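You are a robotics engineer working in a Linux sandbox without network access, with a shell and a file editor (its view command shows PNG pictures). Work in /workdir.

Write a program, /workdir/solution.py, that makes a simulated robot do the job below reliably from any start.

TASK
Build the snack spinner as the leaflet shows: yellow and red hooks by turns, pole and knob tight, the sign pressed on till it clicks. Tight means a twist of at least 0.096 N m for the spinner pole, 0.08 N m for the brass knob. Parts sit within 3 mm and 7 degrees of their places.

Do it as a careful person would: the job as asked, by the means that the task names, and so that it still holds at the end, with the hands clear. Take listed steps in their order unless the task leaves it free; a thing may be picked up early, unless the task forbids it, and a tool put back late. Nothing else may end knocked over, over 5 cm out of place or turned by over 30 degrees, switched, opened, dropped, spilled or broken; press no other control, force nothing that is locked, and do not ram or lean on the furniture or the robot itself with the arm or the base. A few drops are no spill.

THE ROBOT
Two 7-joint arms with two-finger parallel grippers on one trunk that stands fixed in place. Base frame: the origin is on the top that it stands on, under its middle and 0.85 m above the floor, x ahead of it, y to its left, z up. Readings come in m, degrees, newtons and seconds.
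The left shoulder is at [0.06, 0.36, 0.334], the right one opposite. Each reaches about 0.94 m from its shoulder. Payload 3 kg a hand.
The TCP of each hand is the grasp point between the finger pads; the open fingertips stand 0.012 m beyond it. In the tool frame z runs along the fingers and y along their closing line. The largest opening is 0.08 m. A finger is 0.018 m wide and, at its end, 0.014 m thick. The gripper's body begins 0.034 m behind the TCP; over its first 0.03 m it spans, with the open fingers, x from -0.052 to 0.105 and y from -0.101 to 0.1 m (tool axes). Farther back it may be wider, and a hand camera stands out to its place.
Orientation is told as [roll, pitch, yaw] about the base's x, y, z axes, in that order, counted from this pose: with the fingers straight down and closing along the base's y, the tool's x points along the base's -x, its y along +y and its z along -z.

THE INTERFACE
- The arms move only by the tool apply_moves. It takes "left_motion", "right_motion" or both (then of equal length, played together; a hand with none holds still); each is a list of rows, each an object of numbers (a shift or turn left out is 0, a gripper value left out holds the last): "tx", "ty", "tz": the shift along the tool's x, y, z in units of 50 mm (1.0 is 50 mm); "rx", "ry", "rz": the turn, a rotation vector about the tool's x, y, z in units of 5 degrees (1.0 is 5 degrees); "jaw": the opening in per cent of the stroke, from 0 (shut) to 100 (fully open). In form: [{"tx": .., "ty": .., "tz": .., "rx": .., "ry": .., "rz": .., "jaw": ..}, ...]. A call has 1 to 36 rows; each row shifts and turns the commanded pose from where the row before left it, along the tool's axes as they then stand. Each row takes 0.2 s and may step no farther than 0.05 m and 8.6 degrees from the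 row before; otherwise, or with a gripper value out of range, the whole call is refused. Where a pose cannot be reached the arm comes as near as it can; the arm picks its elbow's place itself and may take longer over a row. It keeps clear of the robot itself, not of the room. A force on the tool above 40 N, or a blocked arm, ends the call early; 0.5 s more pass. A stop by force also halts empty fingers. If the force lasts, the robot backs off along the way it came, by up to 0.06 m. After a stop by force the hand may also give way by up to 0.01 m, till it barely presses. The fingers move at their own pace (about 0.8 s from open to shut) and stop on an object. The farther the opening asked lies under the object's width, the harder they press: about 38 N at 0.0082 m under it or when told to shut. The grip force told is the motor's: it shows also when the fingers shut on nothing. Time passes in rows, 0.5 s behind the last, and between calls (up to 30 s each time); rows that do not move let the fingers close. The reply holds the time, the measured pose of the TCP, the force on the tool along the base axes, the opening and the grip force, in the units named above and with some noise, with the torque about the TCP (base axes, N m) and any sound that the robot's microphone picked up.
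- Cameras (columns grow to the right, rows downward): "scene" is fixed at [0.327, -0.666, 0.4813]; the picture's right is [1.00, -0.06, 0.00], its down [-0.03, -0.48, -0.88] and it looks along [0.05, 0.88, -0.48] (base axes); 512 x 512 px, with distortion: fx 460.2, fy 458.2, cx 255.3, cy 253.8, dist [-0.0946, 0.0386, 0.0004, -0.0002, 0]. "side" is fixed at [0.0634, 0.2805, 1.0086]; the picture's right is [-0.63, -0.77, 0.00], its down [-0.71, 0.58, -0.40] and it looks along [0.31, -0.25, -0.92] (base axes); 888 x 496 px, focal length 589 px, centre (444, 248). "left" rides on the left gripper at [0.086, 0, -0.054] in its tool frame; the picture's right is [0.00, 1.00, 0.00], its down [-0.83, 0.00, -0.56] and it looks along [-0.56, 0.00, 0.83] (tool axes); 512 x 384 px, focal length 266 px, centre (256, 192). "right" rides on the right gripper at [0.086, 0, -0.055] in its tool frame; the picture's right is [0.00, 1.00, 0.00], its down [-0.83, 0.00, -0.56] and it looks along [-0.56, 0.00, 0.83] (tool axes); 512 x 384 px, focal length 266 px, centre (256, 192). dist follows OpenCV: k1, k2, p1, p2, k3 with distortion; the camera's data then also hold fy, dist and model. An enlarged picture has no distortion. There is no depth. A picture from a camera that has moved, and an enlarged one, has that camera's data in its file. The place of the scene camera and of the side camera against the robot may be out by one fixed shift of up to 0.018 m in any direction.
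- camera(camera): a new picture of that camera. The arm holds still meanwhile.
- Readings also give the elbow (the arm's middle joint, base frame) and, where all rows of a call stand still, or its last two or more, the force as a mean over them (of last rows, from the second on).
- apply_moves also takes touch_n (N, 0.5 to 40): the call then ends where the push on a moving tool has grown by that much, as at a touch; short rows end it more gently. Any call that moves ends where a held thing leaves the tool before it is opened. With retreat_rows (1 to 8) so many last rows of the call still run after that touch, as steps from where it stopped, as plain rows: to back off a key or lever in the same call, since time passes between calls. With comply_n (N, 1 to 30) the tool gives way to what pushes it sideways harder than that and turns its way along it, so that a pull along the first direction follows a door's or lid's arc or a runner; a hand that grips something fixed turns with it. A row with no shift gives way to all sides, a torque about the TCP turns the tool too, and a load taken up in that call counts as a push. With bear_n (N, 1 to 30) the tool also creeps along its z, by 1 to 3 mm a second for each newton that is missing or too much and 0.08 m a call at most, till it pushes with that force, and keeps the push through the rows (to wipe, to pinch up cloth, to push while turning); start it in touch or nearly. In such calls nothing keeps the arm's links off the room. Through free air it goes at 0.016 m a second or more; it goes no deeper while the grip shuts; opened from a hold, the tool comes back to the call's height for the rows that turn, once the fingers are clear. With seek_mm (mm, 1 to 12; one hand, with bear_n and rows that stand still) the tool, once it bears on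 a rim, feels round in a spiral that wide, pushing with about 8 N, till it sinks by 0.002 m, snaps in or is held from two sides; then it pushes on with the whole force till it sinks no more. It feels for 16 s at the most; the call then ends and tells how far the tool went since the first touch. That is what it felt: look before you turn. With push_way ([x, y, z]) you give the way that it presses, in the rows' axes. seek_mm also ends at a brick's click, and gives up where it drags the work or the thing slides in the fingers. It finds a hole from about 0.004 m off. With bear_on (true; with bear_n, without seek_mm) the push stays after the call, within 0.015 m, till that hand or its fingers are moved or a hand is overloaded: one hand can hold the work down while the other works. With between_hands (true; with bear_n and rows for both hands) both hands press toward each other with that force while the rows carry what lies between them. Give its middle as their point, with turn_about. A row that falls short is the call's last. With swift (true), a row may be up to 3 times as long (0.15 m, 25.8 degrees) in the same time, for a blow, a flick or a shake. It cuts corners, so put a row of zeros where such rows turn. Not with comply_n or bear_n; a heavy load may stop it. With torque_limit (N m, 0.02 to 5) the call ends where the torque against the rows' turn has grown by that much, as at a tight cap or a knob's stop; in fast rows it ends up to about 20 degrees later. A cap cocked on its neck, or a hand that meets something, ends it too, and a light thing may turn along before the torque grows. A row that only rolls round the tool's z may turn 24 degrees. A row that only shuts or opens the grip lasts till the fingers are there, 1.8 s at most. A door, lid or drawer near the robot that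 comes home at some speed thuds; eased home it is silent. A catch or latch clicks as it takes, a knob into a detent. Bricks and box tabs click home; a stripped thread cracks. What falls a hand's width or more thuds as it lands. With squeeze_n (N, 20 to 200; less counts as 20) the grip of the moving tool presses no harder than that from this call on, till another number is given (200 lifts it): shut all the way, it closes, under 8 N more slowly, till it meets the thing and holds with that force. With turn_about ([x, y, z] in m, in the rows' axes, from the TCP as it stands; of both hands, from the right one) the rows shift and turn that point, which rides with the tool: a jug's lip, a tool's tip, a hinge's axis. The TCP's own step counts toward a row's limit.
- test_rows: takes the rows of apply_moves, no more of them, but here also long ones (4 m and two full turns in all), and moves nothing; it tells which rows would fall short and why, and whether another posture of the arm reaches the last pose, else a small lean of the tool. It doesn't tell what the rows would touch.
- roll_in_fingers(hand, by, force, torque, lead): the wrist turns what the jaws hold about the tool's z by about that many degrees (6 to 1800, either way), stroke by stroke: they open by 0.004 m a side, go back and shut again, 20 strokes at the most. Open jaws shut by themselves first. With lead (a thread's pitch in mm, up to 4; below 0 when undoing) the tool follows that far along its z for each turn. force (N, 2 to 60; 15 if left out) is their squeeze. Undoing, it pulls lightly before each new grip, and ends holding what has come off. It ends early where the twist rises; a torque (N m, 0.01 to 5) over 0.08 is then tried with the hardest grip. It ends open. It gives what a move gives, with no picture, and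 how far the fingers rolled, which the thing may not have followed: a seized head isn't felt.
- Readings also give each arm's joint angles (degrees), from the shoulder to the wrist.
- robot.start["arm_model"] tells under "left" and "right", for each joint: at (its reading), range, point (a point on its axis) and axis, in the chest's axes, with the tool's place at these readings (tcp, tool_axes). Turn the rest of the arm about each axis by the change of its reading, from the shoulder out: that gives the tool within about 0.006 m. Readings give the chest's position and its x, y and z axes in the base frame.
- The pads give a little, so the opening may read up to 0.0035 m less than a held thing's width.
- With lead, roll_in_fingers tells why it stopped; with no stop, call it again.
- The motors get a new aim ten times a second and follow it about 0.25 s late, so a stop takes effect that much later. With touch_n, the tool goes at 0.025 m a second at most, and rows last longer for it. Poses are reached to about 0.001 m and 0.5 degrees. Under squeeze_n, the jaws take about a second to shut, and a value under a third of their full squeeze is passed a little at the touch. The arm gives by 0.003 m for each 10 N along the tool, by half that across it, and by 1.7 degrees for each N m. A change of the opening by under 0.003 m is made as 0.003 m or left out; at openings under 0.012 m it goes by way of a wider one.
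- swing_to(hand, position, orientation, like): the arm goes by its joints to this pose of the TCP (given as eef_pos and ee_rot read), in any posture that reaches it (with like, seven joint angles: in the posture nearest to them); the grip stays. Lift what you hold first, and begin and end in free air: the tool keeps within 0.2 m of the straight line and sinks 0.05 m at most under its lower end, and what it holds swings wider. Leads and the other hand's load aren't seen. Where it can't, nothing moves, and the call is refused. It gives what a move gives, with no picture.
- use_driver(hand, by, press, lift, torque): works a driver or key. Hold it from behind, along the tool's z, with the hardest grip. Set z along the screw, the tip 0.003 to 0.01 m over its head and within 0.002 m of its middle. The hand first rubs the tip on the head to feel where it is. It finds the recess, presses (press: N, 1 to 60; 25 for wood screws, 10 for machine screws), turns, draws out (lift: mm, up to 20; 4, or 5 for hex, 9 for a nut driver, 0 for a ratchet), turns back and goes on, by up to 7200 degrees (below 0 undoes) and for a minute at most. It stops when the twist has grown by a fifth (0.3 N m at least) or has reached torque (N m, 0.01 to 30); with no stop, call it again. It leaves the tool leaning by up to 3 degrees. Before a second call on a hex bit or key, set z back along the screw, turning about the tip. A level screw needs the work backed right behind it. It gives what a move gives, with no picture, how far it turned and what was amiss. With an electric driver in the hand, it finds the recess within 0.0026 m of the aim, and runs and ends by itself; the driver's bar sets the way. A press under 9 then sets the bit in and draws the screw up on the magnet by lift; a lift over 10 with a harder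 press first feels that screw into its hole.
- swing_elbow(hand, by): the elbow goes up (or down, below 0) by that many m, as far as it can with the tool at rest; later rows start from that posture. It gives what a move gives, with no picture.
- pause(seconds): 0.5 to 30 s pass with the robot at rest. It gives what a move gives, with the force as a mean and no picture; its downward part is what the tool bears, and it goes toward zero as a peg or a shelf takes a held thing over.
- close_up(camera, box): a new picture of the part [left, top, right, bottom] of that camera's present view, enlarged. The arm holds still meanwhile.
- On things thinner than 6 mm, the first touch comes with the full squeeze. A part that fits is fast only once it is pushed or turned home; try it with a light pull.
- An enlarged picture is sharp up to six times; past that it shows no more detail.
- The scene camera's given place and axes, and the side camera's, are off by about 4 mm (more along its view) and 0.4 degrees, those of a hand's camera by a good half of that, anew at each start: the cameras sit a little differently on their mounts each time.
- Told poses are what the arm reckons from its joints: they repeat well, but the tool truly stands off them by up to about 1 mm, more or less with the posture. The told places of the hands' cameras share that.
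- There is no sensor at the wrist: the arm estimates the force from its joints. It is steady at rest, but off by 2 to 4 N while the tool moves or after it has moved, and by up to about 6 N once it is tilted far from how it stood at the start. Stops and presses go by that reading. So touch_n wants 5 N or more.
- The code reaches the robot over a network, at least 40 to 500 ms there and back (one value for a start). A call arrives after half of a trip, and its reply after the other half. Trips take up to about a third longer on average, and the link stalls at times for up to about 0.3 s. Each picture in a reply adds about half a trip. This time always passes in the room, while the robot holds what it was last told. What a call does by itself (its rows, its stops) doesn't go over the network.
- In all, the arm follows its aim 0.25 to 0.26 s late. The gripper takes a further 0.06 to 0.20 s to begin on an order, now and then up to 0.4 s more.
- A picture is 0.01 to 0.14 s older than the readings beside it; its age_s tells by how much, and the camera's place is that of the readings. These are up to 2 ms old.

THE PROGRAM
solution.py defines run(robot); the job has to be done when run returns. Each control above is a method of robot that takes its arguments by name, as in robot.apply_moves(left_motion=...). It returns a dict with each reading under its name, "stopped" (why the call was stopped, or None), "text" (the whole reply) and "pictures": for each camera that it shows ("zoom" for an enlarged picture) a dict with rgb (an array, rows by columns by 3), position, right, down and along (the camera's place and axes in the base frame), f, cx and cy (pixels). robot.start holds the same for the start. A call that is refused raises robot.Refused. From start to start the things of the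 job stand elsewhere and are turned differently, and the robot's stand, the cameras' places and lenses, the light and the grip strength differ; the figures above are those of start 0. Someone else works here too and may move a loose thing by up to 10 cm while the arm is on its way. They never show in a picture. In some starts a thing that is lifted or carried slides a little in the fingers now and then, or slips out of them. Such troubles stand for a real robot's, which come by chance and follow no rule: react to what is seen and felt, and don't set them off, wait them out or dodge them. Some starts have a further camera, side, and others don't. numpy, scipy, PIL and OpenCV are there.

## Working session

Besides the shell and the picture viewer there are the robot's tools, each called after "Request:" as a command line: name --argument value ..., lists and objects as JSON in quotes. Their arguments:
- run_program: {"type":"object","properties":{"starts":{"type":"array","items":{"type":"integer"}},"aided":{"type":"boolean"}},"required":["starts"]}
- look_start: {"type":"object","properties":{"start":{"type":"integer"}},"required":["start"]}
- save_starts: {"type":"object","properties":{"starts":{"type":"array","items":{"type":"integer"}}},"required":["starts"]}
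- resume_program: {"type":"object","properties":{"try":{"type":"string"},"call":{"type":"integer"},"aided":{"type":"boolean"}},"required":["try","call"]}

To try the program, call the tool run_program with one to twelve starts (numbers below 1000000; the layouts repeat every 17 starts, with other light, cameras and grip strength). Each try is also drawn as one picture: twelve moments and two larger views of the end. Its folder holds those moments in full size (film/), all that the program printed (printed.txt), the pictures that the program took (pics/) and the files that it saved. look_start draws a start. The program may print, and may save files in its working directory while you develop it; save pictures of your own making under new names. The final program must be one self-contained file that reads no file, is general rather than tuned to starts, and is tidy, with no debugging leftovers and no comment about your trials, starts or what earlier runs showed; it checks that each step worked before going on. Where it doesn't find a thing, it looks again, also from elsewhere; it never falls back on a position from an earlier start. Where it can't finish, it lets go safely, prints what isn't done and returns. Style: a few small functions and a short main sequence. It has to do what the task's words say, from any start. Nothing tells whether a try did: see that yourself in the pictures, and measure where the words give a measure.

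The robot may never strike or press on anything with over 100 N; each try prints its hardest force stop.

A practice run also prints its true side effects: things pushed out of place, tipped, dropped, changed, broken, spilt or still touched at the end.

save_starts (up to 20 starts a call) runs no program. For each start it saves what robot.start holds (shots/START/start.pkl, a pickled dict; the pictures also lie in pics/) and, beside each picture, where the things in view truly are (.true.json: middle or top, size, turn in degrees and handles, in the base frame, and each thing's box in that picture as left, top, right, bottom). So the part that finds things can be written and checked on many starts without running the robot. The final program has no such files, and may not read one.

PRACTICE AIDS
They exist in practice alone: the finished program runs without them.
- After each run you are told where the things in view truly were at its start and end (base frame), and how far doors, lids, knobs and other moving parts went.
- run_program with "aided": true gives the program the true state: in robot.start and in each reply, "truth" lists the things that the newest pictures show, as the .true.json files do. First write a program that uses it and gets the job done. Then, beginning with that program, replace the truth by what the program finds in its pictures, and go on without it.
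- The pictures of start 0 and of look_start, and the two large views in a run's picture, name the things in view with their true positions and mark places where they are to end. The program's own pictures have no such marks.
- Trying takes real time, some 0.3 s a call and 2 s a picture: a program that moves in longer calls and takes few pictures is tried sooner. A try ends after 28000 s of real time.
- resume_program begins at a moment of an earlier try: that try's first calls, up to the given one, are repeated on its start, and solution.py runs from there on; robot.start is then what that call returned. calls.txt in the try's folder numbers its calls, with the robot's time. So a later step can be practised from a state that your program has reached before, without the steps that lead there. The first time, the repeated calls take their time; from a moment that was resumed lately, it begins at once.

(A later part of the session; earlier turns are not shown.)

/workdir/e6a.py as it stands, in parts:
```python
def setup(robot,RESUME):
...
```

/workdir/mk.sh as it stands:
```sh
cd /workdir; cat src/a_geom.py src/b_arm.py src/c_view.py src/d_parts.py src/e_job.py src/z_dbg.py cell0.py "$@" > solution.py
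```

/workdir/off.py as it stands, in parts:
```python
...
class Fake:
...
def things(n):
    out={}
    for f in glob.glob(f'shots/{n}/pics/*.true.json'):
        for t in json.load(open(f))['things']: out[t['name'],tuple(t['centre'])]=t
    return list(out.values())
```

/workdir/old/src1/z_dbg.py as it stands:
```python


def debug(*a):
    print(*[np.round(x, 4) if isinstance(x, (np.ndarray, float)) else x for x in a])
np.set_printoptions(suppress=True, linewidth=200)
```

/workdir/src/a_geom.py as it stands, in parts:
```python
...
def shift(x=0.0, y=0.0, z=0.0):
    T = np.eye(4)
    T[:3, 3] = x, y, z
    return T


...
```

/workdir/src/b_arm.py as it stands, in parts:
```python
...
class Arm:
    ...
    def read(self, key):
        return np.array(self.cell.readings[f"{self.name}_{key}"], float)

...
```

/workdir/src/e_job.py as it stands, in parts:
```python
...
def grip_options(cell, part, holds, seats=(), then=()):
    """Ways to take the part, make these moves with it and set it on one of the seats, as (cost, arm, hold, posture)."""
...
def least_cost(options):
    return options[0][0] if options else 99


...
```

```bash
cd /workdir && cat src/c_view.py src/d_parts.py
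```

```text
# ---------------------------------------------------------------- pictures

def told_eye(picture):
    eye = shift(*picture["position"])
    eye[:3, :3] = Rotation.from_matrix(np.transpose([picture[k] for k in ("right", "down", "along")])).as_matrix()
    return eye


class View:
    """A picture with the camera that took it."""

    def __init__(self, picture, eye, screens):
        self.rgb, self.eye, self.screens, self.blurred = picture["rgb"], eye, screens, {}
        self.f, self.centre = picture["f"], np.array([picture["cx"], picture["cy"]]) - 0.5
        self.size = np.array(self.rgb.shape[1::-1])

    def project(self, points):
        p = (points - self.eye[:3, 3]) @ self.eye[:3, :3]
        return self.centre + self.f * p[..., :2] / np.maximum(p[..., 2:], 1e-4)

    def rays(self, pixels):
        flat = (np.asarray(pixels, float) - self.centre) / self.f
        return unit(np.concatenate([flat, np.ones(flat.shape[:-1] + (1,))], -1)) @ self.eye[:3, :3].T

    def at_height(self, pixels, z):
        rays = self.rays(pixels)
        return self.eye[:3, 3] + rays * (z - self.eye[2, 3]) / np.minimum(rays[..., 2:], -1e-3)

    def sample(self, pixels, blur):
        if blur not in self.blurred:
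            self.blurred[blur] = cv2.GaussianBlur(np.sqrt(self.rgb.astype(np.float32) + 8) * 16, (0, 0), blur)
        pixels = pixels.astype(np.float32)
        return cv2.remap(self.blurred[blur], pixels[..., 0], pixels[..., 1], cv2.INTER_LINEAR, borderMode=cv2.BORDER_REPLICATE)

    def shows(self, points, border=4):
        pixels = self.project(points)
        return ((pixels > border) & (pixels < self.size - border)).all(-1)


def passage(points, eye, solid, growth):
    """Where the ways from the points to the eye enter and leave a solid, as shares of their length."""
    at, half, is_round = solid
    half = half + growth
    p = (points - at[:3, 3]) @ at[:3, :3]
    d = (eye - points) @ at[:3, :3] + 1e-12
    low, high = np.sort([(-half - p) / d, (half - p) / d], 0)
    enter, leave = np.maximum(low.max(1), 0), np.minimum(high.min(1), 1)
    if is_round:
        a, b = (d[:, :2] ** 2).sum(1), (p[:, :2] * d[:, :2]).sum(1)
        root = np.sqrt(np.maximum(b * b - a * ((p[:, :2] ** 2).sum(1) - half[0] ** 2), 0))
        enter, leave = np.maximum(enter, (-b - root) / a), np.minimum(leave, (-b + root) / a)
    return enter, leave


def hidden(points, eye, solids):
    """Which points lie behind one of the solids, seen from the eye."""
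    return np.any([np.less(*passage(points, eye, solid, -0.0001)) for solid in solids] + [np.zeros(len(points), bool)], 0)


def line(a, b, spacing):
    """Points along a straight edge, each followed by the edge's direction."""
    a, b = np.array(a, float), np.array(b, float)
    count = int(norm(b - a) / spacing)
    return np.c_[a + np.outer((np.arange(count) + 0.5) / max(count, 1), b - a), np.tile(unit(b - a), (count, 1))]


def edges_of(solid, eye, spacing):
    """The rims, corners and outline of a solid."""
    at, half, is_round = solid
    if is_round:
        radius, _, height = half
        a = np.linspace(0, 2 * np.pi, int(2 * np.pi * radius / spacing) + 6, endpoint=False)
        edges = [np.c_[radius * np.cos(a), radius * np.sin(a), z + 0 * a, -np.sin(a), np.cos(a), 0 * a] for z in {-height, height}]
        x, y, _ = carry(inv(at), [eye])[0]
        for side in (-1, 1) if np.hypot(x, y) > radius else ():
            b = np.arctan2(y, x) + side * np.arccos(radius / np.hypot(x, y))
            edges.append(line(*[(radius * np.cos(b), radius * np.sin(b), z) for z in (-height, height)], spacing))
    else:
        corners = sorted(set(itertools.product(*zip(-half, half))))
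        edges = [line(a, b, spacing) for a, b in itertools.combinations(corners, 2) if np.count_nonzero(np.subtract(a, b)) == 1]
    edges = np.concatenate(edges)
    return np.c_[carry(at, edges[:, :3]), edges[:, 3:] @ at[:3, :3].T]


class Shape:
    """A part: its solids, and the holes in them."""

    def __init__(self, solids, holes=()):
        self.solids, self.holes = list(solids), list(holes)
        corners = np.concatenate([carry(at, [half, -half]) for at, half, _ in self.solids or self.holes])
        self.middle, self.radius = (corners.min(0) + corners.max(0)) / 2, np.ptp(corners, axis=0).max() / 2

    def extent(self, T):
        """The middle of the part at that pose, and a radius that takes it in with room to spare."""
        return carry(T, [self.middle])[0], self.radius + 0.012

    def moved(self, T):
        return Shape(placed(T, self.solids), placed(T, self.holes))

    def outline(self, T, view, screens=()):
        """Points on the edges that the view shows (in the part's frame), with the edges' normals in the picture."""
        eye = carry(inv(T), [view.eye[:3, 3]])[0]
        spacing = max(0.0003, 5 * norm(eye - self.middle) / view.f)
        edges = [edges_of(solid, eye, spacing) for solid in self.solids]
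        exits = [edge[:, :3] for edge in edges]
        for hole in self.holes:
            edges.append(edges_of(hole, eye, spacing))
            inside = edges[-1][:, :3]
            exits.append(inside + passage(inside, eye, hole, 0.00001)[1][:, None] * (eye - inside))
        edges, exits = np.concatenate(edges), np.concatenate(exits)
        points = carry(T, edges[:, :3])
        seen = view.shows(points) & ~hidden(exits, eye, self.solids + placed(inv(T), view.screens + list(screens)))
        along = unit(view.project(points + 1e-4 * edges[:, 3:] @ T[:3, :3].T) - view.project(points))
        return edges[seen, :3], along[seen, ::-1] * [1, -1]


def find_edges(view, pixels, normals, reach):
    """For each pixel the offset along its normal to the likeliest edge, and how clear that edge is (0 to 1)."""
    steps = np.arange(-reach - 2, reach + 3) * 1.0
    along = normals[:, ::-1] * [1, -1]
    spots = pixels[:, None] + steps[:, None] * normals[:, None]
    profile = sum(view.sample(spots + s * along[:, None], 0.9 if reach < 8 else 1.4) for s in (-2, 0, 2)) / 3
    slope = norm(profile[:, 2:] - profile[:, :-2], axis=-1) / 2
    left, middle, right = slope[:, :-2], slope[:, 1:-1], slope[:, 2:]
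    clear = middle ** 2 / (middle ** 2 + 3.0 ** 2) * (middle >= left) * (middle >= right)
    best = (clear * middle ** 0.25 * np.exp(-(steps[2:-2] / reach) ** 2)).argmax(1)
    pick = np.arange(len(best)), best
    offset = steps[2:-2][best] + 0.5 * (left - right)[pick] / np.minimum((left - 2 * middle + right)[pick], -1e-6)
    return offset, clear[pick]


def fit(shape, T, views, play, reaches=(12, 8, 5, 3, 2, 2), screens=(), prior=None):
    """Refine a part's pose until its edges lie on those in the views.

    play holds how far the part may be from its prior pose: along (m) and about (degrees) its own x, y and z.
    The result is the pose and the share of the edges that were found there.
    """
    prior = T if prior is None else prior
    weight = 1 / np.maximum(np.r_[play[:3], np.radians(play[3:])], 1e-7) ** 2
    quality = 0.0
    for reach in reaches:
        slopes, gaps, clears = [], [], []
        for view in views:
            points, normals = shape.outline(T, view, screens)
            if len(points) == 0:
                continue
            pixels = view.project(carry(T, points))
            offset, clear = find_edges(view, pixels, normals, reach)
            nudged = view.project(carry(T @ NUDGES, points))
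            slopes.append(((nudged - pixels) * normals).sum(-1).T / 1e-6)
            gaps.append(offset)
            clears.append(clear)
        if sum(map(len, gaps)) < 15:
            return T, 0.0
        slopes, gaps, clears = map(np.concatenate, (slopes, gaps, clears))
        away = inv(prior) @ T
        away, step = np.r_[away[:3, 3], rotvec_of(away)], np.zeros(6)
        for scale in reach * np.array([1, 0.6, 0.4, 0.3]):
            trust = 0.2 * clears / (1 + ((gaps - slopes @ step) / scale) ** 2) ** 2
            step = np.linalg.solve(slopes.T * trust @ slopes + np.diag(weight), slopes.T * trust @ gaps - weight * away)
        T = T @ pose(step[:3], step[3:])
        quality = np.mean(clears * np.exp(-(gaps - slopes @ step) ** 2 / 3))
    return T, quality


NUDGES = np.array([pose(v[:3], v[3:]) for v in np.eye(6) * 1e-6])


def grid(reach, step):
    """Shifts up to that far along x, y and z."""
    axes = [np.arange(-round(r / s), round(r / s) + 1) * s for r, s in np.broadcast(reach, step)]
    return np.array([shift(*p) for p in itertools.product(*axes)])


def search(shape, T, views, poses, blur, screens=(), keep=3):
    """The few of the poses, all near T, at which the part's edges have the most support."""
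    score = np.zeros(len(poses))
    for view in views:
        points, normals = shape.outline(T, view, screens)
        few = slice(None, None, len(points) // 200 + 1)
        if len(points):
            pixels = view.project(carry(poses, points[few]))
            step = norm(view.sample(pixels + blur * normals[few], blur) - view.sample(pixels - blur * normals[few], blur), axis=-1)
            score += (step / (step + 30)).mean(1)
    best = []
    for i in np.argsort(-score)[:300]:
        pixels = views[0].project(carry(poses[i], points_round(shape)))
        if all(abs(pixels - other).max() > 3 * blur for _, other in best):
            best.append((poses[i], pixels))
            if len(best) == keep:
                break
    return [T for T, _ in best]


def points_round(shape):
    return [at[:3, 3] for at, _, _ in shape.solids + shape.holes]



# ---------------------------------------------------------------- the parts

ALL_ROUND = np.arange(0, 360, 15)


def grips(height, tilts, x=0.0):
    """Tool poses from above with the fingertips that many mm over the part's base, each with its cost."""
    return [(shift(x * MM, 0, height * MM + 0.008 * np.cos(a) + 0.009 * abs(np.sin(a))) @ DOWN @ turn(Y, tilt) @ shift(z=-0.004), abs(tilt) / 40)
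            for tilt, a in zip(tilts, np.radians(tilts))]


def leaning(tilts, step):
    """Ways to stand upright or to lean to any side."""
    return [np.eye(4)] + [turn(Z, a) @ turn(Y, tilt) @ turn(Z, -a) for tilt in tilts for a in range(0, 360, step)]


class Part:
    """A thing on the table. Its frame has z up as it sits on the spinner, and its origin at its base."""

    def __init__(self, name, shape, rests, width=0.0, holds=(), spins=(0,), depth=0.0):
        self.name, self.shape = name, shape
        self.rests = rests  # the ways it may be turned as it lies about
        self.width, self.holds = width * MM, holds  # where the fingers take it
        self.spins = turn(Z, spins)  # the turns that leave it the same to the fingers
        self.depth = depth * MM  # how far it goes down from its first touch to its seat
        self.base, self.place = None, None  # what it sits on, if it moves with that, and its pose there

    @property
    def pose(self):
        return self.place if self.base is None else self.base.pose @ self.place

    @pose.setter
    def pose(self, T):
        self.place = T if self.base is None else inv(self.base.pose) @ T

    @property
    def solids(self):
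        return [] if self.pose is None else placed(self.pose, self.shape.solids)


FOOT = Shape([rod(85, 0, 16), rod(4, 22, 33.8), rod(3, 33.8, 36)])
POLE = Shape([rod(12.6, 0, 22.5), rod(8, 22.5, 145), rod(13.9, 145, 150), rod(5, 150, 182), rod(3, 182, 191.5)])
RING = Shape([rod(13, 0.6, 7.4), rod(12.4, 0, 8)], [rod(5.5, 0, 8)])
HUB = Shape([rod(29, 0, 22)], [rod(5.45, 0, 22)] + [bar((15, 23), (-4, 4), (22, 22), turn(Z, a)) for a in range(0, 360, 60)])
KNOB = Shape([rod(12.8, 0, 14), rod(13, 14, 29.2), rod(3.27, 29.2, 41)])
HOOK = Shape([bar((-3.75, 46), (-3.5, 3.5), (0, 15.8)), bar((-3.8, 3.8), (-3.8, 3.8), (-12.7, 0)), rod(1.5, 46, 95, shift(z=0.008) @ turn(Y, 90)),
              rod(1.5, 0, 14, shift(0.095, 0, 0.008) @ turn(Y, 42))])
SIGN = Shape([rod(7.2, 0, 14.5), bar((-44, 44), (-2.4, 2.4), (14.5, 64))])
PEGS = [(30, -45), (90, 0), (0, 25), (-80, 35), (-80, -35)]
PART_BOARD = Shape([bar((-125, 125), (-75, 75), (0, 10))] + [rod(3.5, 10, 21, shift(x * MM, y * MM)) for x, y in PEGS])
HOOK_BOARD = Shape([bar((-125, 125), (-75, 75), (0, 21))])
```

```bash
cd /workdir && cat src/e_job.py src/z_dbg.py
```

```text
# ---------------------------------------------------------------- handling

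OPEN_BY = 0.014  # how much wider than a part the fingers open
FEEL_ROUND = [(0, 0)] + [(r * np.cos(a), r * np.sin(a)) for r, n in ((0.001, 4), (0.002, 8)) for a in np.arange(n) * 2 * np.pi / n]


def above(T, height):
    return shift(z=height) @ T


def locate(part, guess, views, play, screens, reach=0.005, yaws=(0,)):
    """The pose near the guess at which the views show the part."""
    poses = (grid((reach, reach, 0), 0.001)[:, None] @ guess @ turn(Z, yaws)).reshape(-1, 4, 4)
    starts = search(part.shape, guess, views, poses, 3, screens)
    T, quality = max((fit(part.shape, S, views, play, (8, 5, 3, 2, 2), screens, guess) for S in starts), key=lambda f: f[1])
    D = inv(guess) @ T; debug("  locate", part.name, quality, T[:3, 3] * 1000, D[:3, 3] * 1000, np.degrees(rotvec_of(D)).round(1)); keep(part.name, views, part.shape, T)
    if quality < 0.35:
        raise Trouble(f"the {part.name} is not where it was")
    return T


def locate_spinner(cell, views):
    spinner = cell.built()
    yaws = np.arange(-30, 31, 3) if spinner.shape.holes else (0,)
    cell.spinner.pose = locate(spinner, spinner.pose, views, (0.003, 0.003, 0.0007, 0.1, 0.1, 30), [], yaws=yaws)


def seat_cost(cell, arm, part, hold, seats):
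    """How hard it is for the arm, holding the part that way, to set it on one of the seats."""
    fingers = finger_balls(part.width) + finger_balls(part.width + OPEN_BY)
    ways = [[above(cell.spinner.pose @ S @ hold, height) for height in (part.depth + 0.04, 0)] for S in seats]
    found = arm.choose(ways, None, fingers, cell.obstacles(cell.hooks + [part]), True, 1)
    return found[0][0] if found else 99


def grip_options(cell, part, holds, seats=(), then=()):
    """Ways to take the part, make these moves with it and set it on one of the seats, as (cost, arm, hold, posture)."""
    fingers = finger_balls(part.width) + finger_balls(part.width + OPEN_BY)
    solids, options = cell.obstacles(cell.hooks if part in cell.hooks else [part]), []
    for arm in cell.arms:
        holds_costs = [(hold, cost + (seat_cost(cell, arm, part, hold, seats) if len(seats) else 0)) for hold, cost in holds]
        tries = [(spin @ hold, cost) for hold, cost in holds_costs for spin in part.spins]
        ways = [[above(part.pose @ hold, 0.05), part.pose @ hold] + [part.pose @ T @ hold for T in then] for hold, _ in tries]
        costs = [cost + 6 * abs(way[1][Z, Y]) for way, (_, cost) in zip(ways, tries)]
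        options += [(cost + 0.5 * (arm.name == "left"), arm, tries[i][0], q) for cost, i, q in arm.choose(ways, costs, fingers, solids, True)]
    return sorted(options, key=lambda option: option[0])


def plan_grip(cell, part, holds, seats=(), then=()):
    """Bring a hand over the part."""
    for cost, arm, hold, q in grip_options(cell, part, holds, seats, then)[:6]:
        cell.park(arm.other)
        arm.jaws(part.width + OPEN_BY)
        if arm.swing(q):
            debug("grip", part.name, arm.name, cost, "tilt", angle_between((part.pose @ hold)[:3, 2], -np.eye(3)[2]), q.round())
            return arm, hold
    raise Trouble(f"no hand can take the {part.name}")


def reach_for(cell, part, holds, seats=(), then=()):
    """Put the open fingers of a hand round the part."""
    arm, hold = plan_grip(cell, part, holds, seats, then)
    view = arm.picture(*part.shape.extent(part.pose))
    part.pose = locate(part, part.pose, [view], (0.003, 0.003, 0.001, 1, 1, 2), cell.screens([part]))
    arm.settle(above(part.pose @ hold, 0.025))
    if arm.feel(part.pose @ hold) > 0.002:
        raise Trouble(f"something is in the way at the {part.name}")
    return arm, hold


def take(cell, part, seats):
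    """Pick the part up."""
    arm, hold = reach_for(cell, part, part.holds, seats)
    width = arm.jaws(0); say(arm, "shut")
    if abs(width - part.width) > 0.003:
        raise Trouble(f"the fingers missed the {part.name}")
    arm.grip, part.base, part.place = inv(hold), None, None
    arm.move(above(arm.tool, 0.02), 0.005)
    arm.move(above(arm.tool, 0.03))
    arm.load = placed(arm.grip, part.shape.solids)
    return arm


def measure_grip(arm, part):
    """Find how the part really lies in the fingers."""
    T, tool, shape = arm.tool @ arm.grip, arm.tool, part.shape.moved(arm.grip)
    views = [arm.picture(*part.shape.extent(T), with_load=False), arm.picture(T[:3, 3], 0.025, with_load=False)]
    pitches = np.arange(-12, 12, np.degrees(0.0006 / shape.radius))
    slides = (grid((0.007, 0, 0.007), 0.001)[:, None] @ turn(Y, pitches)).reshape(-1, 4, 4)
    starts = [tool] + search(shape, tool, views, tool @ slides, 4, keep=4)
    fits = [fit(shape, S, views, (0.003, 0.0003, 0.003, 0.5, 4, 1), (8, 5, 3, 2, 2)) for S in starts]
    tool, quality = max(fits, key=lambda f: f[1])
    D = inv(arm.tool) @ tool; debug("  held", part.name, quality, D[:3, 3] * 1000, np.degrees(rotvec_of(D)).round(1), np.array([f[1] for f in fits])); keep("held", views, shape, tool)
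    arm.grip = inv(arm.tool) @ tool @ arm.grip
    arm.load = placed(arm.grip, part.shape.solids)


def lookouts(cell, arm, part, seat):
    """Two places over the seat for the held part, from which the camera sees most of the spinner's top past it."""
    spinner, top = cell.built(), above(seat, part.depth)[:3, 3]
    across = np.cross(arm.grip[Y, :3], (0, 0, 1))

    def seen(aside):
        points, _ = spinner.shape.outline(spinner.pose, arm.view_from(spinner.pose @ seat @ aside @ inv(arm.grip)))
        return np.exp(-norm(points - top, axis=1) / 0.03).sum()

    return [max((shift(*across * s) @ shift(z=part.depth + height) for s in np.arange(-0.075, 0.08, 0.025)), key=seen) for height in (0.05, 0.02)]


def set_on(cell, arm, part, seats, then=()):
    """Lower the held part on to one of the seats, which are given in the spinner's frame."""
    def tool(seat):
        return cell.spinner.pose @ seat @ inv(arm.grip)

    fingers = finger_balls(part.width) + finger_balls(part.width + OPEN_BY)
    stops = lookouts(cell, arm, part, seats[0]) + [shift(z=part.depth + 0.02), np.eye(4), *then]
    seat = seats[arm.go([[tool(S @ T) for T in stops] for S in seats], fingers=fingers)]
    debug("  at", arm.joints.round(), stops[0][:3, 3] * 1000, stops[1][:3, 3] * 1000)
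    measure_grip(arm, part)
    views = []
    for T in stops[:2]:
        arm.move(tool(seat @ T))
        views.append(arm.picture(above(cell.spinner.pose @ seat, part.depth)[:3, 3], 0.04))
    locate_spinner(cell, views)
    arm.move(above(tool(seat), part.depth + 0.02))
    arm.move(above(tool(seat), part.depth + 0.008))
    for x, y in FEEL_ROUND:
        if lower(arm, shift(x, y) @ cell.spinner.pose @ seat, part.depth):
            part.base, part.place = cell.spinner, seat
            return seat
        arm.move(above(arm.tool, 0.004))
    raise Trouble(f"the {part.name} does not go on to the spinner")


def lower(arm, seat, depth):
    """Steer the held part's base down on to the seat; tell whether it got there."""
    def error():
        return (seat - arm.tool @ arm.grip)[:3, 3]

    log = []
    for _ in range(14):
        x, y, z = error(); log.append(error() * 1000)
        if -z < depth - 0.003:
            break
        if arm.move(shift(0.8 * x, 0.8 * y, -0.0015) @ arm.tool, touch_n=6) and error()[Z] - z < 0.0005:
            break
    debug("   ", " ".join("%.1f,%.1f,%.1f" % tuple(e) for e in log))
    if -error()[Z] < depth - 0.002:
        arm.feel(shift(0, 0, error()[Z] - 0.004) @ arm.tool)
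    say(arm, "down"); debug("  left", error() * 1000)
    return -error()[Z] < 0.003


def let_go(arm, part):
    arm.load = []
    arm.jaws(part.width + OPEN_BY)
    arm.move(above(arm.tool, 0.05), 0.015)


def screw(cell, arm, part, hold, lead, squeeze):
    """Turn the part that is between the fingers, stroke by stroke, until they slip on it."""
    start, slips = part.pose @ hold, 0
    for stroke in range(20):
        arm.jaws(0, squeeze)
        if stroke == 0:
            arm.follow([part.pose @ turn(Z, -a) @ shift(z=-a / 360 * lead) @ inv(part.pose) @ arm.tool for a in range(8, 121, 8)])
        else:
            arm.roll(120, lead)
        twist = float(arm.read("torque")[Z]); snd = cell.readings["text"].count("crack")
        t = truths(cell)
        arm.jaws(part.width + 0.008)
        twist -= float(arm.read("torque")[Z])
        debug("  stroke", stroke, twist, arm.tool[:3, 3] * 1000, [(t[k]["yaw"], t[k]["centre"][2]) for k in (part.name, "spinner foot") if k in t], snd)
        slips = slips + 1 if twist > 0.08 else 0
        if slips == 2:
            break
        arm.roll(-120, lead)
        arm.settle(start)
    arm.load = []
    arm.move(above(arm.tool, 0.05), 0.015)


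STROKE = turn(Z, [-30, -60, -90, -120])


def guide(cell, hooks, moves):
    """Straddle one of the hooks with the fingers and lead it, with what it sits in, through these moves."""
    def then(hook):
        return inv(hook.pose) @ moves[[len(moves) // 2, -1]] @ hook.pose

    hook = min(hooks, key=lambda hook: least_cost(grip_options(cell, hook, hook.holds, then=then(hook))))
    arm, _ = reach_for(cell, hook, hook.holds, then=then(hook))
    arm.jaws(hook.width + 0.004)
    stopped = arm.follow(moves @ arm.tool); say(arm, "guided")
    hook.base.pose = moves[-1] @ hook.base.pose
    let_go(arm, hook)


def least_cost(options):
    return options[0][0] if options else 99


def slide_board(cell, hook):
    """Where the hook is too close to the robot for a hand, slide the board a little away from it."""
    board, costs = hook.base, {}
    home = board.pose
    for distance in np.arange(0, 0.041, 0.01):
        board.pose = shift(distance) @ home
        costs[distance] = least_cost(grip_options(cell, hook, hook.holds)) + 40 * distance + 2 * (distance > 0)
    board.pose, distance = home, min(costs, key=costs.get); debug("slide", costs)
    if distance:
        guide(cell, [h for h in cell.hooks if h.base is board], np.array([shift(x) for x in np.linspace(0, distance, 11)[1:]]))


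def turn_hub(cell, hook, holes):
    """Turn the hub until one of these holes is where a hand can put the hook in."""
    hung = [h for h in cell.hooks if h.base is cell.spinner]
    costs = [least_cost(grip_options(cell, hook, hook.holds, [hole_seat(k / 2)])) for k in range(12)]
    steps = min((costs[(2 * k + n) % 12] + 0.3 * abs(n) + 0.7 * (n != 0), n) for k in holes for n in range(-6, 7) if hung or not n)[1]; debug("hub", np.array(costs), holes, steps)
    while steps:
        n = np.clip(steps, -2, 2)
        guide(cell, hung, cell.spinner.pose @ turn(Z, np.linspace(0, 30 * n, 13)[1:]) @ inv(cell.spinner.pose))
        steps -= n


def hole_seat(k):
    return turn(Z, 60 * k) @ shift(0.019, 0, 0.202)


import pickle
LOG = []
def debug(*a):
    print(*[np.round(x, 2) if isinstance(x, (np.ndarray, float)) else x for x in a])
np.set_printoptions(suppress=True, linewidth=200)
def keep(tag, views, shape, T):
    for v in views:
        im = v.rgb[:, :, ::-1].copy()
        p, n = shape.outline(T, v)
        for u in v.project(carry(T, p)): cv2.circle(im, tuple(int(x * 16) for x in u), 12, (255, 0, 255), -1, cv2.LINE_AA, 4)
        cv2.putText(im, '%d %s' % (len(LOG), tag), (3, 14), 0, 0.5, (0, 255, 255), 1)
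        cv2.imwrite('k%03d.jpg' % len(LOG), im); LOG.append(0)
def say(A,tag):
    r=A.cell.readings; t=r['text']
    debug('  '+tag,'t=%.0f'%r['time_s'],(A.tool[:3,3]*1000).round(1),'F',A.read('ft_force').round(1),'w',A.read('width')*1000,'g',A.read('grip_force'),'|',str(r['stopped'])[:70],'|',' '.join(l for l in t.split('\n') if not l.startswith(('left_','right_','time_s','chest','right joints','left joints','stopped in row')))[:200])
def truths(c,cam='scene'):
    return {t['name']:t for t in c.robot.camera(camera=cam).get('truth',[])}

class Counted:
    def __init__(s, robot, n=0): s.__dict__.update(r=robot, n=n)
    def __getattr__(s, k):
        v = getattr(s.r, k)
        if k in ('start', 'Refused'): return v
        def f(*a, **kw):
            out = v(*a, **kw); s.__dict__['n'] += 1
            return out
        return f
def save_state(c, step):
    st = dict(step=step, n=c.robot.n, readings={k: v for k, v in c.readings.items() if k != 'pictures'}, poses=[(p.base and c.parts.index(p.base), p.place) for p in c.parts],
              arms=[{k: v for k, v in a.__dict__.items() if k not in ('cell', 'robot')} for a in c.arms], extra={k: v for k, v in c.__dict__.items() if k not in ('robot', 'readings', 'arms', 'parts', 'spinner', 'hooks')})
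    pickle.dump(st, open('ck%d.pkl' % step, 'wb')); debug('== checkpoint', step, 'call', c.robot.n, 't', c.readings['time_s'])
```

```bash
cd /workdir && cat cell0.py e6a.py e6b.py e6c.py res.py off.py
```

```text
def seg(a,b): return bar(*[sorted(v) for v in zip(a,b)])
FE=[seg((8.79,9.47,-5),(8.79,9.47,8)),seg((-7,8.35,-5.6),(7,8.35,-5.6)),seg((8.79,14.35,-5),(8.79,14.35,8)),seg((8.79,3,-5.6),(8.79,7,-5.6)),seg((-8.79,1.5,-5.6),(-8.79,6,-5.6))]
def calibrate(A):
    A.camera_error=np.eye(4)
    side=placed(shift(y=0.04),FE); mirror=[(shift(*(at[:3,3]*[1,-1,1])),h,r) for at,h,r in side]
    sh=Shape([],side+mirror); views=[A.picture(p,0.018) for p in carry(A.tool,[(0.005,0.047,0),(0.005,-0.047,0)])]
    for v in views: v.screens=[]
    T,q=max((fit(sh,S,views,(4e-3,4e-3,4e-3,.2,.2,.2),(12,8,5,3,2,2),prior=A.tool) for S in search(sh,A.tool,views,A.tool@CAMERA@grid((0.007,0.007,0.01),(0.001,0.001,0.002))@inv(CAMERA),4,keep=5)),key=lambda f:f[1])
    A.camera_error=inv(views[0].eye)@A.tool@inv(T)@views[0].eye
    debug('cal',A.name,q,A.camera_error[:3,3]*1000,np.degrees(rotvec_of(A.camera_error)))
def eye_at(P,az,el,d,roll=0):
    return shift(*P)@turn(Z,az)@turn(Y,-90-el)@turn(Z,-90+roll)@shift(z=-d)@inv(CAMERA)
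class Cell:
    def __init__(s, robot, readings=None):
        s.robot=robot; s.readings=dict(readings or robot.start); s.arms=[Arm(s,'right'),Arm(s,'left')]; s.dy=0; s.parts=[]
    first_pictures={n:dict(rgb=np.zeros((384,512,3),np.uint8),f=266.,cx=256,cy=192) for n in ('left','right')}
    def built(s):
        sh=[s.spinner.shape]+[p.shape.moved(p.place) for p in s.parts if p.base is s.spinner]
        P=Part('spinner',Shape(sum((x.solids for x in sh),[]),sum((x.holes for x in sh),[])),[]); P.pose=s.spinner.pose; return P
    def screens(s,but=()): return [x for p in s.parts if p not in but for x in p.solids]
    def obstacles(s,but=()):
        return [box((0.12,1),(-2,2),(0.9,2)),box((-1,1),(-2,2),(-1,0)),box((0.68,1),(-2,2),(0,2)),box((0.19,1),(0.525+s.dy,1),(0,2)),box((0.2,1),(-1,-0.31+s.dy),(0,0.28)),
          box((-0.3,0.05),(-0.05,0.05),(0,0.12)),box((-0.4,0.02),(-0.03,0.03),(0,1)),box((0,0.2),(-0.2,0.45),(0,0.33),shift(0.5)@turn(Y,36))]+s.screens(but)
    def park(s,A):
        q=np.array([0,-60,0,125,0,85,-45.])
        if abs(A.joints-q).max()>10: A.swing(q)
def setup(robot,RESUME):
    st=pickle.load(open(RESUME,'rb')) if RESUME else None
    c=Cell(Counted(robot,st['n'] if st else 0),st and st['readings']); R,L=c.arms
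    T={t['name']:t for t in c.readings['truth']} if not st else None
    def at(n,z): return shift(*T[n]['centre'][:2],z)@turn(Z,T[n]['yaw'])
    foot=Part('spinner foot',FOOT,[]); pole=Part('spinner pole',POLE,[],10,grips(153,[0]),ALL_ROUND,9.5)
    ring=Part('bearing ring',RING,[],26,grips(1.5,[0,15,-15,30,45]),ALL_ROUND,42); hub=Part('spinner hub',HUB,[],58,grips(4,[0,15,-15,30]),ALL_ROUND,34)
    knob=Part('brass knob',KNOB,[],26,[(shift(z=0.016)@DOWN@turn(Y,t),abs(abs(t)-60)/60) for t in (45,60,75,90,-45,-60,-75,-90)],ALL_ROUND,7)
    sign=Part('snack sign',SIGN,[],5,grips(42,[0,15,-15]),[0,180],12)
    pb=Part('pb',PART_BOARD,[]); hb=Part('hb',HOOK_BOARD,[])
    hooks=[Part('hook',HOOK,[],7,[(shift(0.032)@turn(Z,s)@g,k) for s in (0,180) for g,k in grips(2.5,[0,15,-15,30,-30])],[0],15) for k in range(6)]
    c.parts=[foot,pole,ring,hub,knob,sign,pb,hb]+hooks; c.spinner=foot; c.hooks=hooks
    if st:
        for p,P in zip(c.parts,st['poses']): p.base,p.place=None if P[0] is None else c.parts[P[0]],P[1]
        for a,d in zip(c.arms,st['arms']): a.__dict__.update(d)
        c.__dict__.update(st['extra'])
        return c,st['step']
    foot.pose=at('spinner foot',0); pole.pose=at('spinner pole',0.01); ring.pose=at('bearing ring',0.01); hub.pose=at('spinner hub',0.01); sign.pose=at('snack sign',0.01)
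    knob.pose=shift(0.324,-0.172,0.023)@turn(Z,39)@turn(Y,90)@shift(z=-0.0205)
    pb.pose=shift(0.357,-0.12)@turn(Z,3); hb.pose=at('hook board',0)@turn(Z,90)
    ts=sorted([t for t in robot.start['truth'] if t['name'].endswith(' hook')],key=lambda t:t['centre'][0])
    c.colours=[t['name'] for t in ts]
    for h,t in zip(hooks,ts): h.base=hb; h.pose=shift(*t['centre'][:2],0.021)@turn(Z,t['yaw'])@shift(-0.051)
    L.move(shift(0.45,0.38,0.38)@DOWN)
    calibrate(L); calibrate(R)
    return c,0
def rnd(z): return [shift(z=z*MM)@turn(Z,a) for a in ALL_ROUND]
def mount(c,part,seats,then=()):
    A=take(c,part,seats); return A,set_on(c,A,part,seats,then)
def go(c,first,steps):
    for k,f in enumerate(steps):
        if k>=first:
            save_state(c,k); f()
    save_state(c,len(steps))
def run(robot):
    c,first=setup(robot,None)
    foot,pole,ring,hub,knob,sign,pb,hb,*hooks=c.parts
    def sp():
        A,S=mount(c,pole,rnd(26.5),STROKE); screw(c,A,pole,pole.holds[0][0],0.0015,28); join(c,pole,shift(z=0.022))
    def put(p,seats):
        A,S=mount(c,p,seats); let_go(A,p); return S
    def sr(): put(ring,rnd(172)); join(c,ring,shift(z=0.172))
    def sh(): S=put(hub,rnd(180)); foot.pose=foot.pose@S@shift(z=-0.18); join(c,hub,shift(z=0.18))
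    def sk():
        A,h=reach_for(c,knob,grips(6,[0]),then=STROKE); screw(c,A,knob,h,0.001,20); join(c,knob,shift(z=0.204))
    go(c,first,[sp,sr,sh,lambda:put(knob,rnd(207)),sk])
def run(robot):
    c,first=setup(robot,RES)
    foot,pole,ring,hub,knob,sign,pb,hb,*hooks=c.parts
    if not hasattr(c,'free'): c.free=[0,1,2,3,4,5]
    def put(p,seats):
        A,S=mount(c,p,seats); let_go(A,p); return S
    def hk(i):
        ks=[k for k in c.free if k%2==(c.colours[i][0]=='r')]
        slide_board(c,hooks[i]); turn_hub(c,hooks[i],ks)
        seats=[hole_seat(k) for k in ks]
        S=put(hooks[i],seats); k=ks[[s is S for s in seats].index(True)]; c.free.remove(k)
        t=truths(c); debug('  hub',t['spinner hub']['yaw'],heading(foot.pose[:3,0]),k)
    def sg():
        seats=[turn(Z,60*k)@shift(z=0.2328) for k in range(6)]
        A=take(c,sign,seats)
        try: set_on(c,A,sign,seats)
        except Trouble as t: debug(t)
        for n in (10,15,20,25,30):
            A.rows([{}]*5,bear_n=n); say(A,'bear %d'%n); debug((A.tool@A.grip)[:3,3]*1000)
        let_go(A,sign)
    go(c,first,[None]*5+[lambda i=i:hk(i) for i in (0,1,4,2,3,5)]+[sg])
RES='/workdir/ck5.pkl'
import pickle,json,glob,time,sys
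for f in ('src/a_geom','src/b_arm','src/c_view','src/d_parts','src/e_job','src/z_dbg','cell0','e6a'): exec(open(f'/workdir/{f}.py').read())
class Fake:
    def __init__(s,n): s.start=pickle.load(open(f'shots/{n}/start.pkl','rb'))
def things(n):
    out={}
    for f in glob.glob(f'shots/{n}/pics/*.true.json'):
        for t in json.load(open(f))['things']: out[t['name'],tuple(t['centre'])]=t
    return list(out.values())
```

View /workdir/start0/pics/000_side.png

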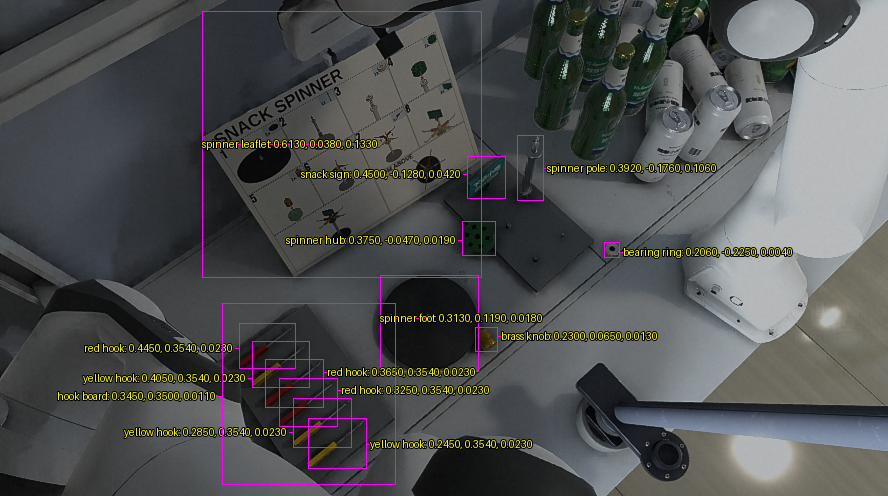

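```bash
cd /workdir && ls shots/3 shots/3/pics && python3 -c "
exec(open('off.py').read())
for t in things(3): print(t)
"
```

```text
shots/3:
pics
start.pkl

shots/3/pics:
000_left.json
000_left.png
000_left.true.json
000_right.json
000_right.png
000_right.true.json
000_scene.json
000_scene.png
000_scene.true.json
000_side.json
000_side.png
000_side.true.json
{'name': 'spinner foot', 'centre': [0.274, 0.104, 0.018], 'size': [0.17, 0.17, 0.036], 'yaw': -131.0, 'tilt': 0, 'foot_top_z': [0.0, 0.036], 'box': [0, 0, 4, 16]}
{'name': 'bearing ring', 'centre': [0.259, -0.153, 0.014], 'size': [0.026, 0.025, 0.008], 'yaw': 135.0, 'tilt': 0, 'foot_top_z': [0.01, 0.018]}
{'name': 'spinner hub', 'centre': [0.356, -0.095, 0.021], 'size': [0.058, 0.058, 0.022], 'yaw': -87.0, 'tilt': 0, 'foot_top_z': [0.01, 0.032]}
{'name': 'yellow hook', 'centre': [0.245, 0.354, 0.023], 'size': [0.109, 0.008, 0.034], 'yaw': -90.0, 'tilt': 0, 'foot_top_z': [0.006, 0.04]}
{'name': 'yellow hook', 'centre': [0.285, 0.354, 0.023], 'size': [0.109, 0.008, 0.034], 'yaw': -90.0, 'tilt': 0, 'foot_top_z': [0.006, 0.04]}
{'name': 'red hook', 'centre': [0.325, 0.354, 0.023], 'size': [0.109, 0.008, 0.034], 'yaw': -90.0, 'tilt': 0, 'foot_top_z': [0.006, 0.04], 'box': [88, 4, 187, 12]}
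{'name': 'red hook', 'centre': [0.365, 0.354, 0.023], 'size': [0.109, 0.008, 0.034], 'yaw': -90.0, 'tilt': 0, 'foot_top_z': [0.006, 0.04], 'box': [100, 42, 192, 50]}
{'name': 'yellow hook', 'centre': [0.405, 0.354, 0.023], 'size': [0.109, 0.008, 0.034], 'yaw': -90.0, 'tilt': 0, 'foot_top_z': [0.006, 0.04], 'box': [110, 75, 196, 84]}
{'name': 'red hook', 'centre': [0.445, 0.354, 0.023], 'size': [0.109, 0.008, 0.034], 'yaw': -90.0, 'tilt': 0, 'foot_top_z': [0.006, 0.04], 'box': [119, 105, 199, 114]}
{'name': 'spinner pole', 'centre': [0.389, -0.163, 0.106], 'size': [0.028, 0.028, 0.192], 'yaw': -87.0, 'tilt': 0, 'foot_top_z': [0.01, 0.202]}
{'name': 'brass knob', 'centre': [0.325, -0.174, 0.023], 'size': [0.026, 0.026, 0.041], 'yaw': 39.0, 'tilt': 91, 'foot_top_z': [0.009, 0.036]}
{'name': 'snack sign', 'centre': [0.447, -0.116, 0.042], 'size': [0.088, 0.015, 0.064], 'yaw': -87.0, 'tilt': 0, 'foot_top_z': [0.01, 0.074]}
{'name': 'spinner leaflet', 'centre': [0.62, 0.066, 0.133], 'size': [0.42, 0.193, 0.265], 'yaw': -88.0, 'tilt': 0, 'foot_top_z': [0.0, 0.265], 'box': [0, 148, 154, 362]}
{'name': 'right curtain', 'centre': [0.176, 0.723, 0.359], 'handles': [[0.112, 0.723, 0.43]], 'moves': 'slides', 'axis': [1.0, 0.0, 0.0], 'now': 0.6446, 'shut_open': [0.0, 0.806]}
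{'name': 'hook board', 'centre': [0.345, 0.35, 0.011], 'size': [0.17, 0.25, 0.021], 'yaw': -90.0, 'tilt': 0, 'foot_top_z': [0.0, 0.021], 'box': [65, 0, 219, 124]}
{'name': 'bean packet', 'centre': [0.18, 0.59, 0.06], 'size': [0.1, 0.029, 0.135], 'yaw': -90.0, 'tilt': 0, 'foot_top_z': [-0.007, 0.128]}
```

```bash
cd /workdir && sed -i 's/box((0,0.2),(-0.2,0.45),(0,0.33),shift(0.5)@turn(Y,36))/box((0,0.2),(-0.215,0.215),(0,0.33),shift(0.52,0.063)@turn(Z,2)@turn(Y,36))/' cell0.py && python3 -c "
exec(open('off.py').read())
c,_=setup(Fake(3),'ck5.pkl')
foot,pole,ring,hub,knob,sign,pb,hb,*hooks=c.parts
home=hb.pose
for d in (0,0.01,0.02,0.025,0.03,0.04):
    hb.pose=shift(d)@home
    print(d,[(round(least_cost(o:=grip_options(c,h,h.holds)),1), o and o[0][1].name) for h in hooks])
"
```

```text
0 [(99, []), (np.float64(2.1), 'right'), (np.float64(2.0), 'right'), (np.float64(2.2), 'left'), (np.float64(1.8), 'left'), (np.float64(1.4), 'left')]
0.01 [(99, []), (np.float64(2.1), 'right'), (np.float64(2.1), 'right'), (np.float64(2.2), 'left'), (np.float64(1.7), 'left'), (np.float64(1.4), 'left')]
0.02 [(99, []), (np.float64(1.7), 'right'), (np.float64(2.2), 'right'), (np.float64(1.9), 'left'), (np.float64(1.6), 'left'), (np.float64(1.4), 'left')]
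0.025 [(99, []), (np.float64(1.7), 'right'), (np.float64(2.3), 'right'), (np.float64(2.2), 'left'), (np.float64(1.5), 'left'), (np.float64(1.4), 'left')]
0.03 [(np.float64(2.4), 'right'), (np.float64(1.8), 'right'), (np.float64(2.3), 'left'), (np.float64(2.0), 'left'), (np.float64(1.5), 'left'), (np.float64(1.4), 'left')]
0.04 [(np.float64(2.1), 'right'), (np.float64(2.0), 'right'), (np.float64(2.2), 'left'), (np.float64(1.8), 'left'), (np.float64(1.4), 'left'), (np.float64(1.4), 'left')]
```

```bash
cd /workdir && sh mk.sh e6a.py res.py e6c.py && python3 -c "import ast;ast.parse(open('solution.py').read())"
```

```text
(no output)
```

Request:
resume_program --try "027_start3" --call 424 --aided true

```text
start 3: the program crashed; ended at 734 s after 175 calls; force stops 3, the hardest at 59 N; side effects: spinner hook2 is still touched; picture: runs/035_start3/film.png
truly, at the start (base frame, m): spinner foot middle [0.274, 0.104, 0.018], turned -131.0 degrees; bearing ring middle [0.259, -0.153, 0.014], turned 135.0 degrees; spinner hub middle [0.356, -0.095, 0.021], turned -87.0 degrees; yellow hook middle [0.245, 0.354, 0.023], turned -90.0 degrees; yellow hook middle [0.285, 0.354, 0.023], turned -90.0 degrees; red hook middle [0.325, 0.354, 0.023], turned -90.0 degrees; red hook middle [0.365, 0.354, 0.023], turned -90.0 degrees; yellow hook middle [0.405, 0.354, 0.023], turned -90.0 degrees; red hook middle [0.445, 0.354, 0.023], turned -90.0 degrees; spinner pole middle [0.389, -0.163, 0.106], turned -87.0 degrees; brass knob middle [0.325, -0.174, 0.023], turned 39.0 degrees; snack sign middle [0.447, -0.116, 0.042], turned -87.0 degrees; spinner leaflet middle [0.62, 0.066, 0.133], turned -88.0 degrees; right curtain middle [0.176, 0.723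, 0.359], slid to 0.6446 (shut 0.0, open 0.806); hook board middle [0.345, 0.35, 0.011], turned -90.0 degrees; bean packet middle [0.18, 0.59, 0.06], turned -90.0 degrees
truly, at the end (base frame, m): spinner foot middle [0.276, 0.103, 0.018], turned -133.0 degrees; bearing ring middle [0.275, 0.103, 0.176], turned -120.0 degrees; spinner hub middle [0.275, 0.103, 0.191], turned -77.0 degrees; yellow hook middle [0.327, 0.151, 0.202], turned 43.0 degrees; yellow hook middle [0.294, 0.045, 0.245], turned -70.0 degrees; red hook middle [0.348, 0.358, 0.023], turned -92.0 degrees; red hook middle [0.388, 0.357, 0.023], turned -92.0 degrees; yellow hook middle [0.428, 0.356, 0.023], turned -92.0 degrees; red hook middle [0.475, 0.355, 0.023], turned -84.0 degrees; spinner pole middle [0.276, 0.103, 0.118], turned 62.0 degrees; brass knob middle [0.276, 0.103, 0.224], turned -25.0 degrees; snack sign middle [0.449, -0.117, 0.042], turned -86.0 degrees; pole board middle [0.36, -0.123, 0.011], turned -86.0 degrees; spinner leaflet middle [0.62, 0.066, 0.133], turned -88.0 degrees; hook board middle [0.368, 0.353, 0.011], turned -92.0 degrees; crown cap middle [0.392, -0.351, 0.273], turned -76.0 degrees
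truly, parts that move: right curtain slides from 0 (shut) to 806 (open) mm: 644.6 at the start, 644.6 to 644.6 on the way, 644.6 at the end
far: 3, the hardest at 59 N
  left [  0.2   -0.03 -54.03]
    -0.3,-1.6,-58.4 -0.1,0.2,-56.3 -0.5,-0.2,-54.6 -0.8,-0.2,-53.7 0.3,-0.0,-53.8
  down t=714 [286.4  58.6 265.7] F [ 0.1 -0.6  0.9] w 6.8 g 29.2 | stopped in row 1 (right hand): the force on the tool changed by as muc | stops so far: 3, the hardest at 59 N
  left [  0.19   0.04 -53.83]
    1.3,-1.6,-57.7 0.6,-0.3,-56.0 -0.0,-0.1,-54.3 0.1,-0.1,-52.9 -0.1,0.1,-51.9 0.0,0.3,-50.8 -0.7,-0.1,-48.0 -0.2,0.2,-47.2 0.2,0.6,-45.2 0.0,0.6,-44.4
  down t=724 [287.2  56.6 256. ] F [ 0.9 -0.7  0.4] w 6.8 g 29.1 | stopped in row 1 (right hand): the force on the tool changed by as muc | stops so far: 3, the hardest at 59 N
  left [ -0.12   0.65 -43.98]
    1.6,-0.1,-46.5 0.2,-0.3,-46.5 0.2,-0.1,-45.5 0.3,-0.2,-43.9
  down t=729 [288.6  56.9 255.7] F [1.5 0.1 0.2] w 6.8 g 29.0 | stopped in row 1 (right hand): the force on the tool changed by as muc | stops so far: 3, the hardest at 59 N
  left [ -0.    -0.26 -43.83]
    2.2,0.4,-47.7 0.2,-0.6,-46.4 0.0,-0.4,-44.9 0.2,0.3,-43.8
  down t=733 [290.1  57.3 255.7] F [ 0.3  0.1 -0.3] w 6.8 g 29.3 | stopped in row 1 (right hand): the force on the tool changed by as muc | stops so far: 3, the hardest at 59 N
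  left [ -0.09  -0.05 -43.78]
Traceback (most recent call last):
  File "solution.py", line 1009, in run
    go(c,first,[None]*5+[lambda i=i:hk(i) for i in (0,1,4,2,3,5)]+[sg])
    ~~^^^^^^^^^^^^^^^^^^^^^^^^^^^^^^^^^^^^^^^^^^^^^^^^^^^^^^^^^^^^^^^^^
  File "solution.py", line 986, in go
    save_state(c,k); f()
                     ~^^
  File "solution.py", line 1009, in <lambda>
    go(c,first,[None]*5+[lambda i=i:hk(i) for i in (0,1,4,2,3,5)]+[sg])
                                    ~~^^^
  File "solution.py", line 999, in hk
    S=put(hooks[i],seats); k=ks[[s is S for s in seats].index(True)]; c.free.remove(k)
  File "solution.py", line 994, in put
    A,S=mount(c,p,seats); let_go(A,p); return S
        ~~~~~^^^^^^^^^^^
  File "solution.py", line 982, in mount
    A=take(c,part,seats); return A,set_on(c,A,part,seats,then)
                                   ~~~~~~^^^^^^^^^^^^^^^^^^^^^
  File "solution.py", line 799, in set_on
    raise Trouble(f"the {part.name} does not go on to the spinner")
<run_path>.Trouble: the hook does not go on to the spinner
```

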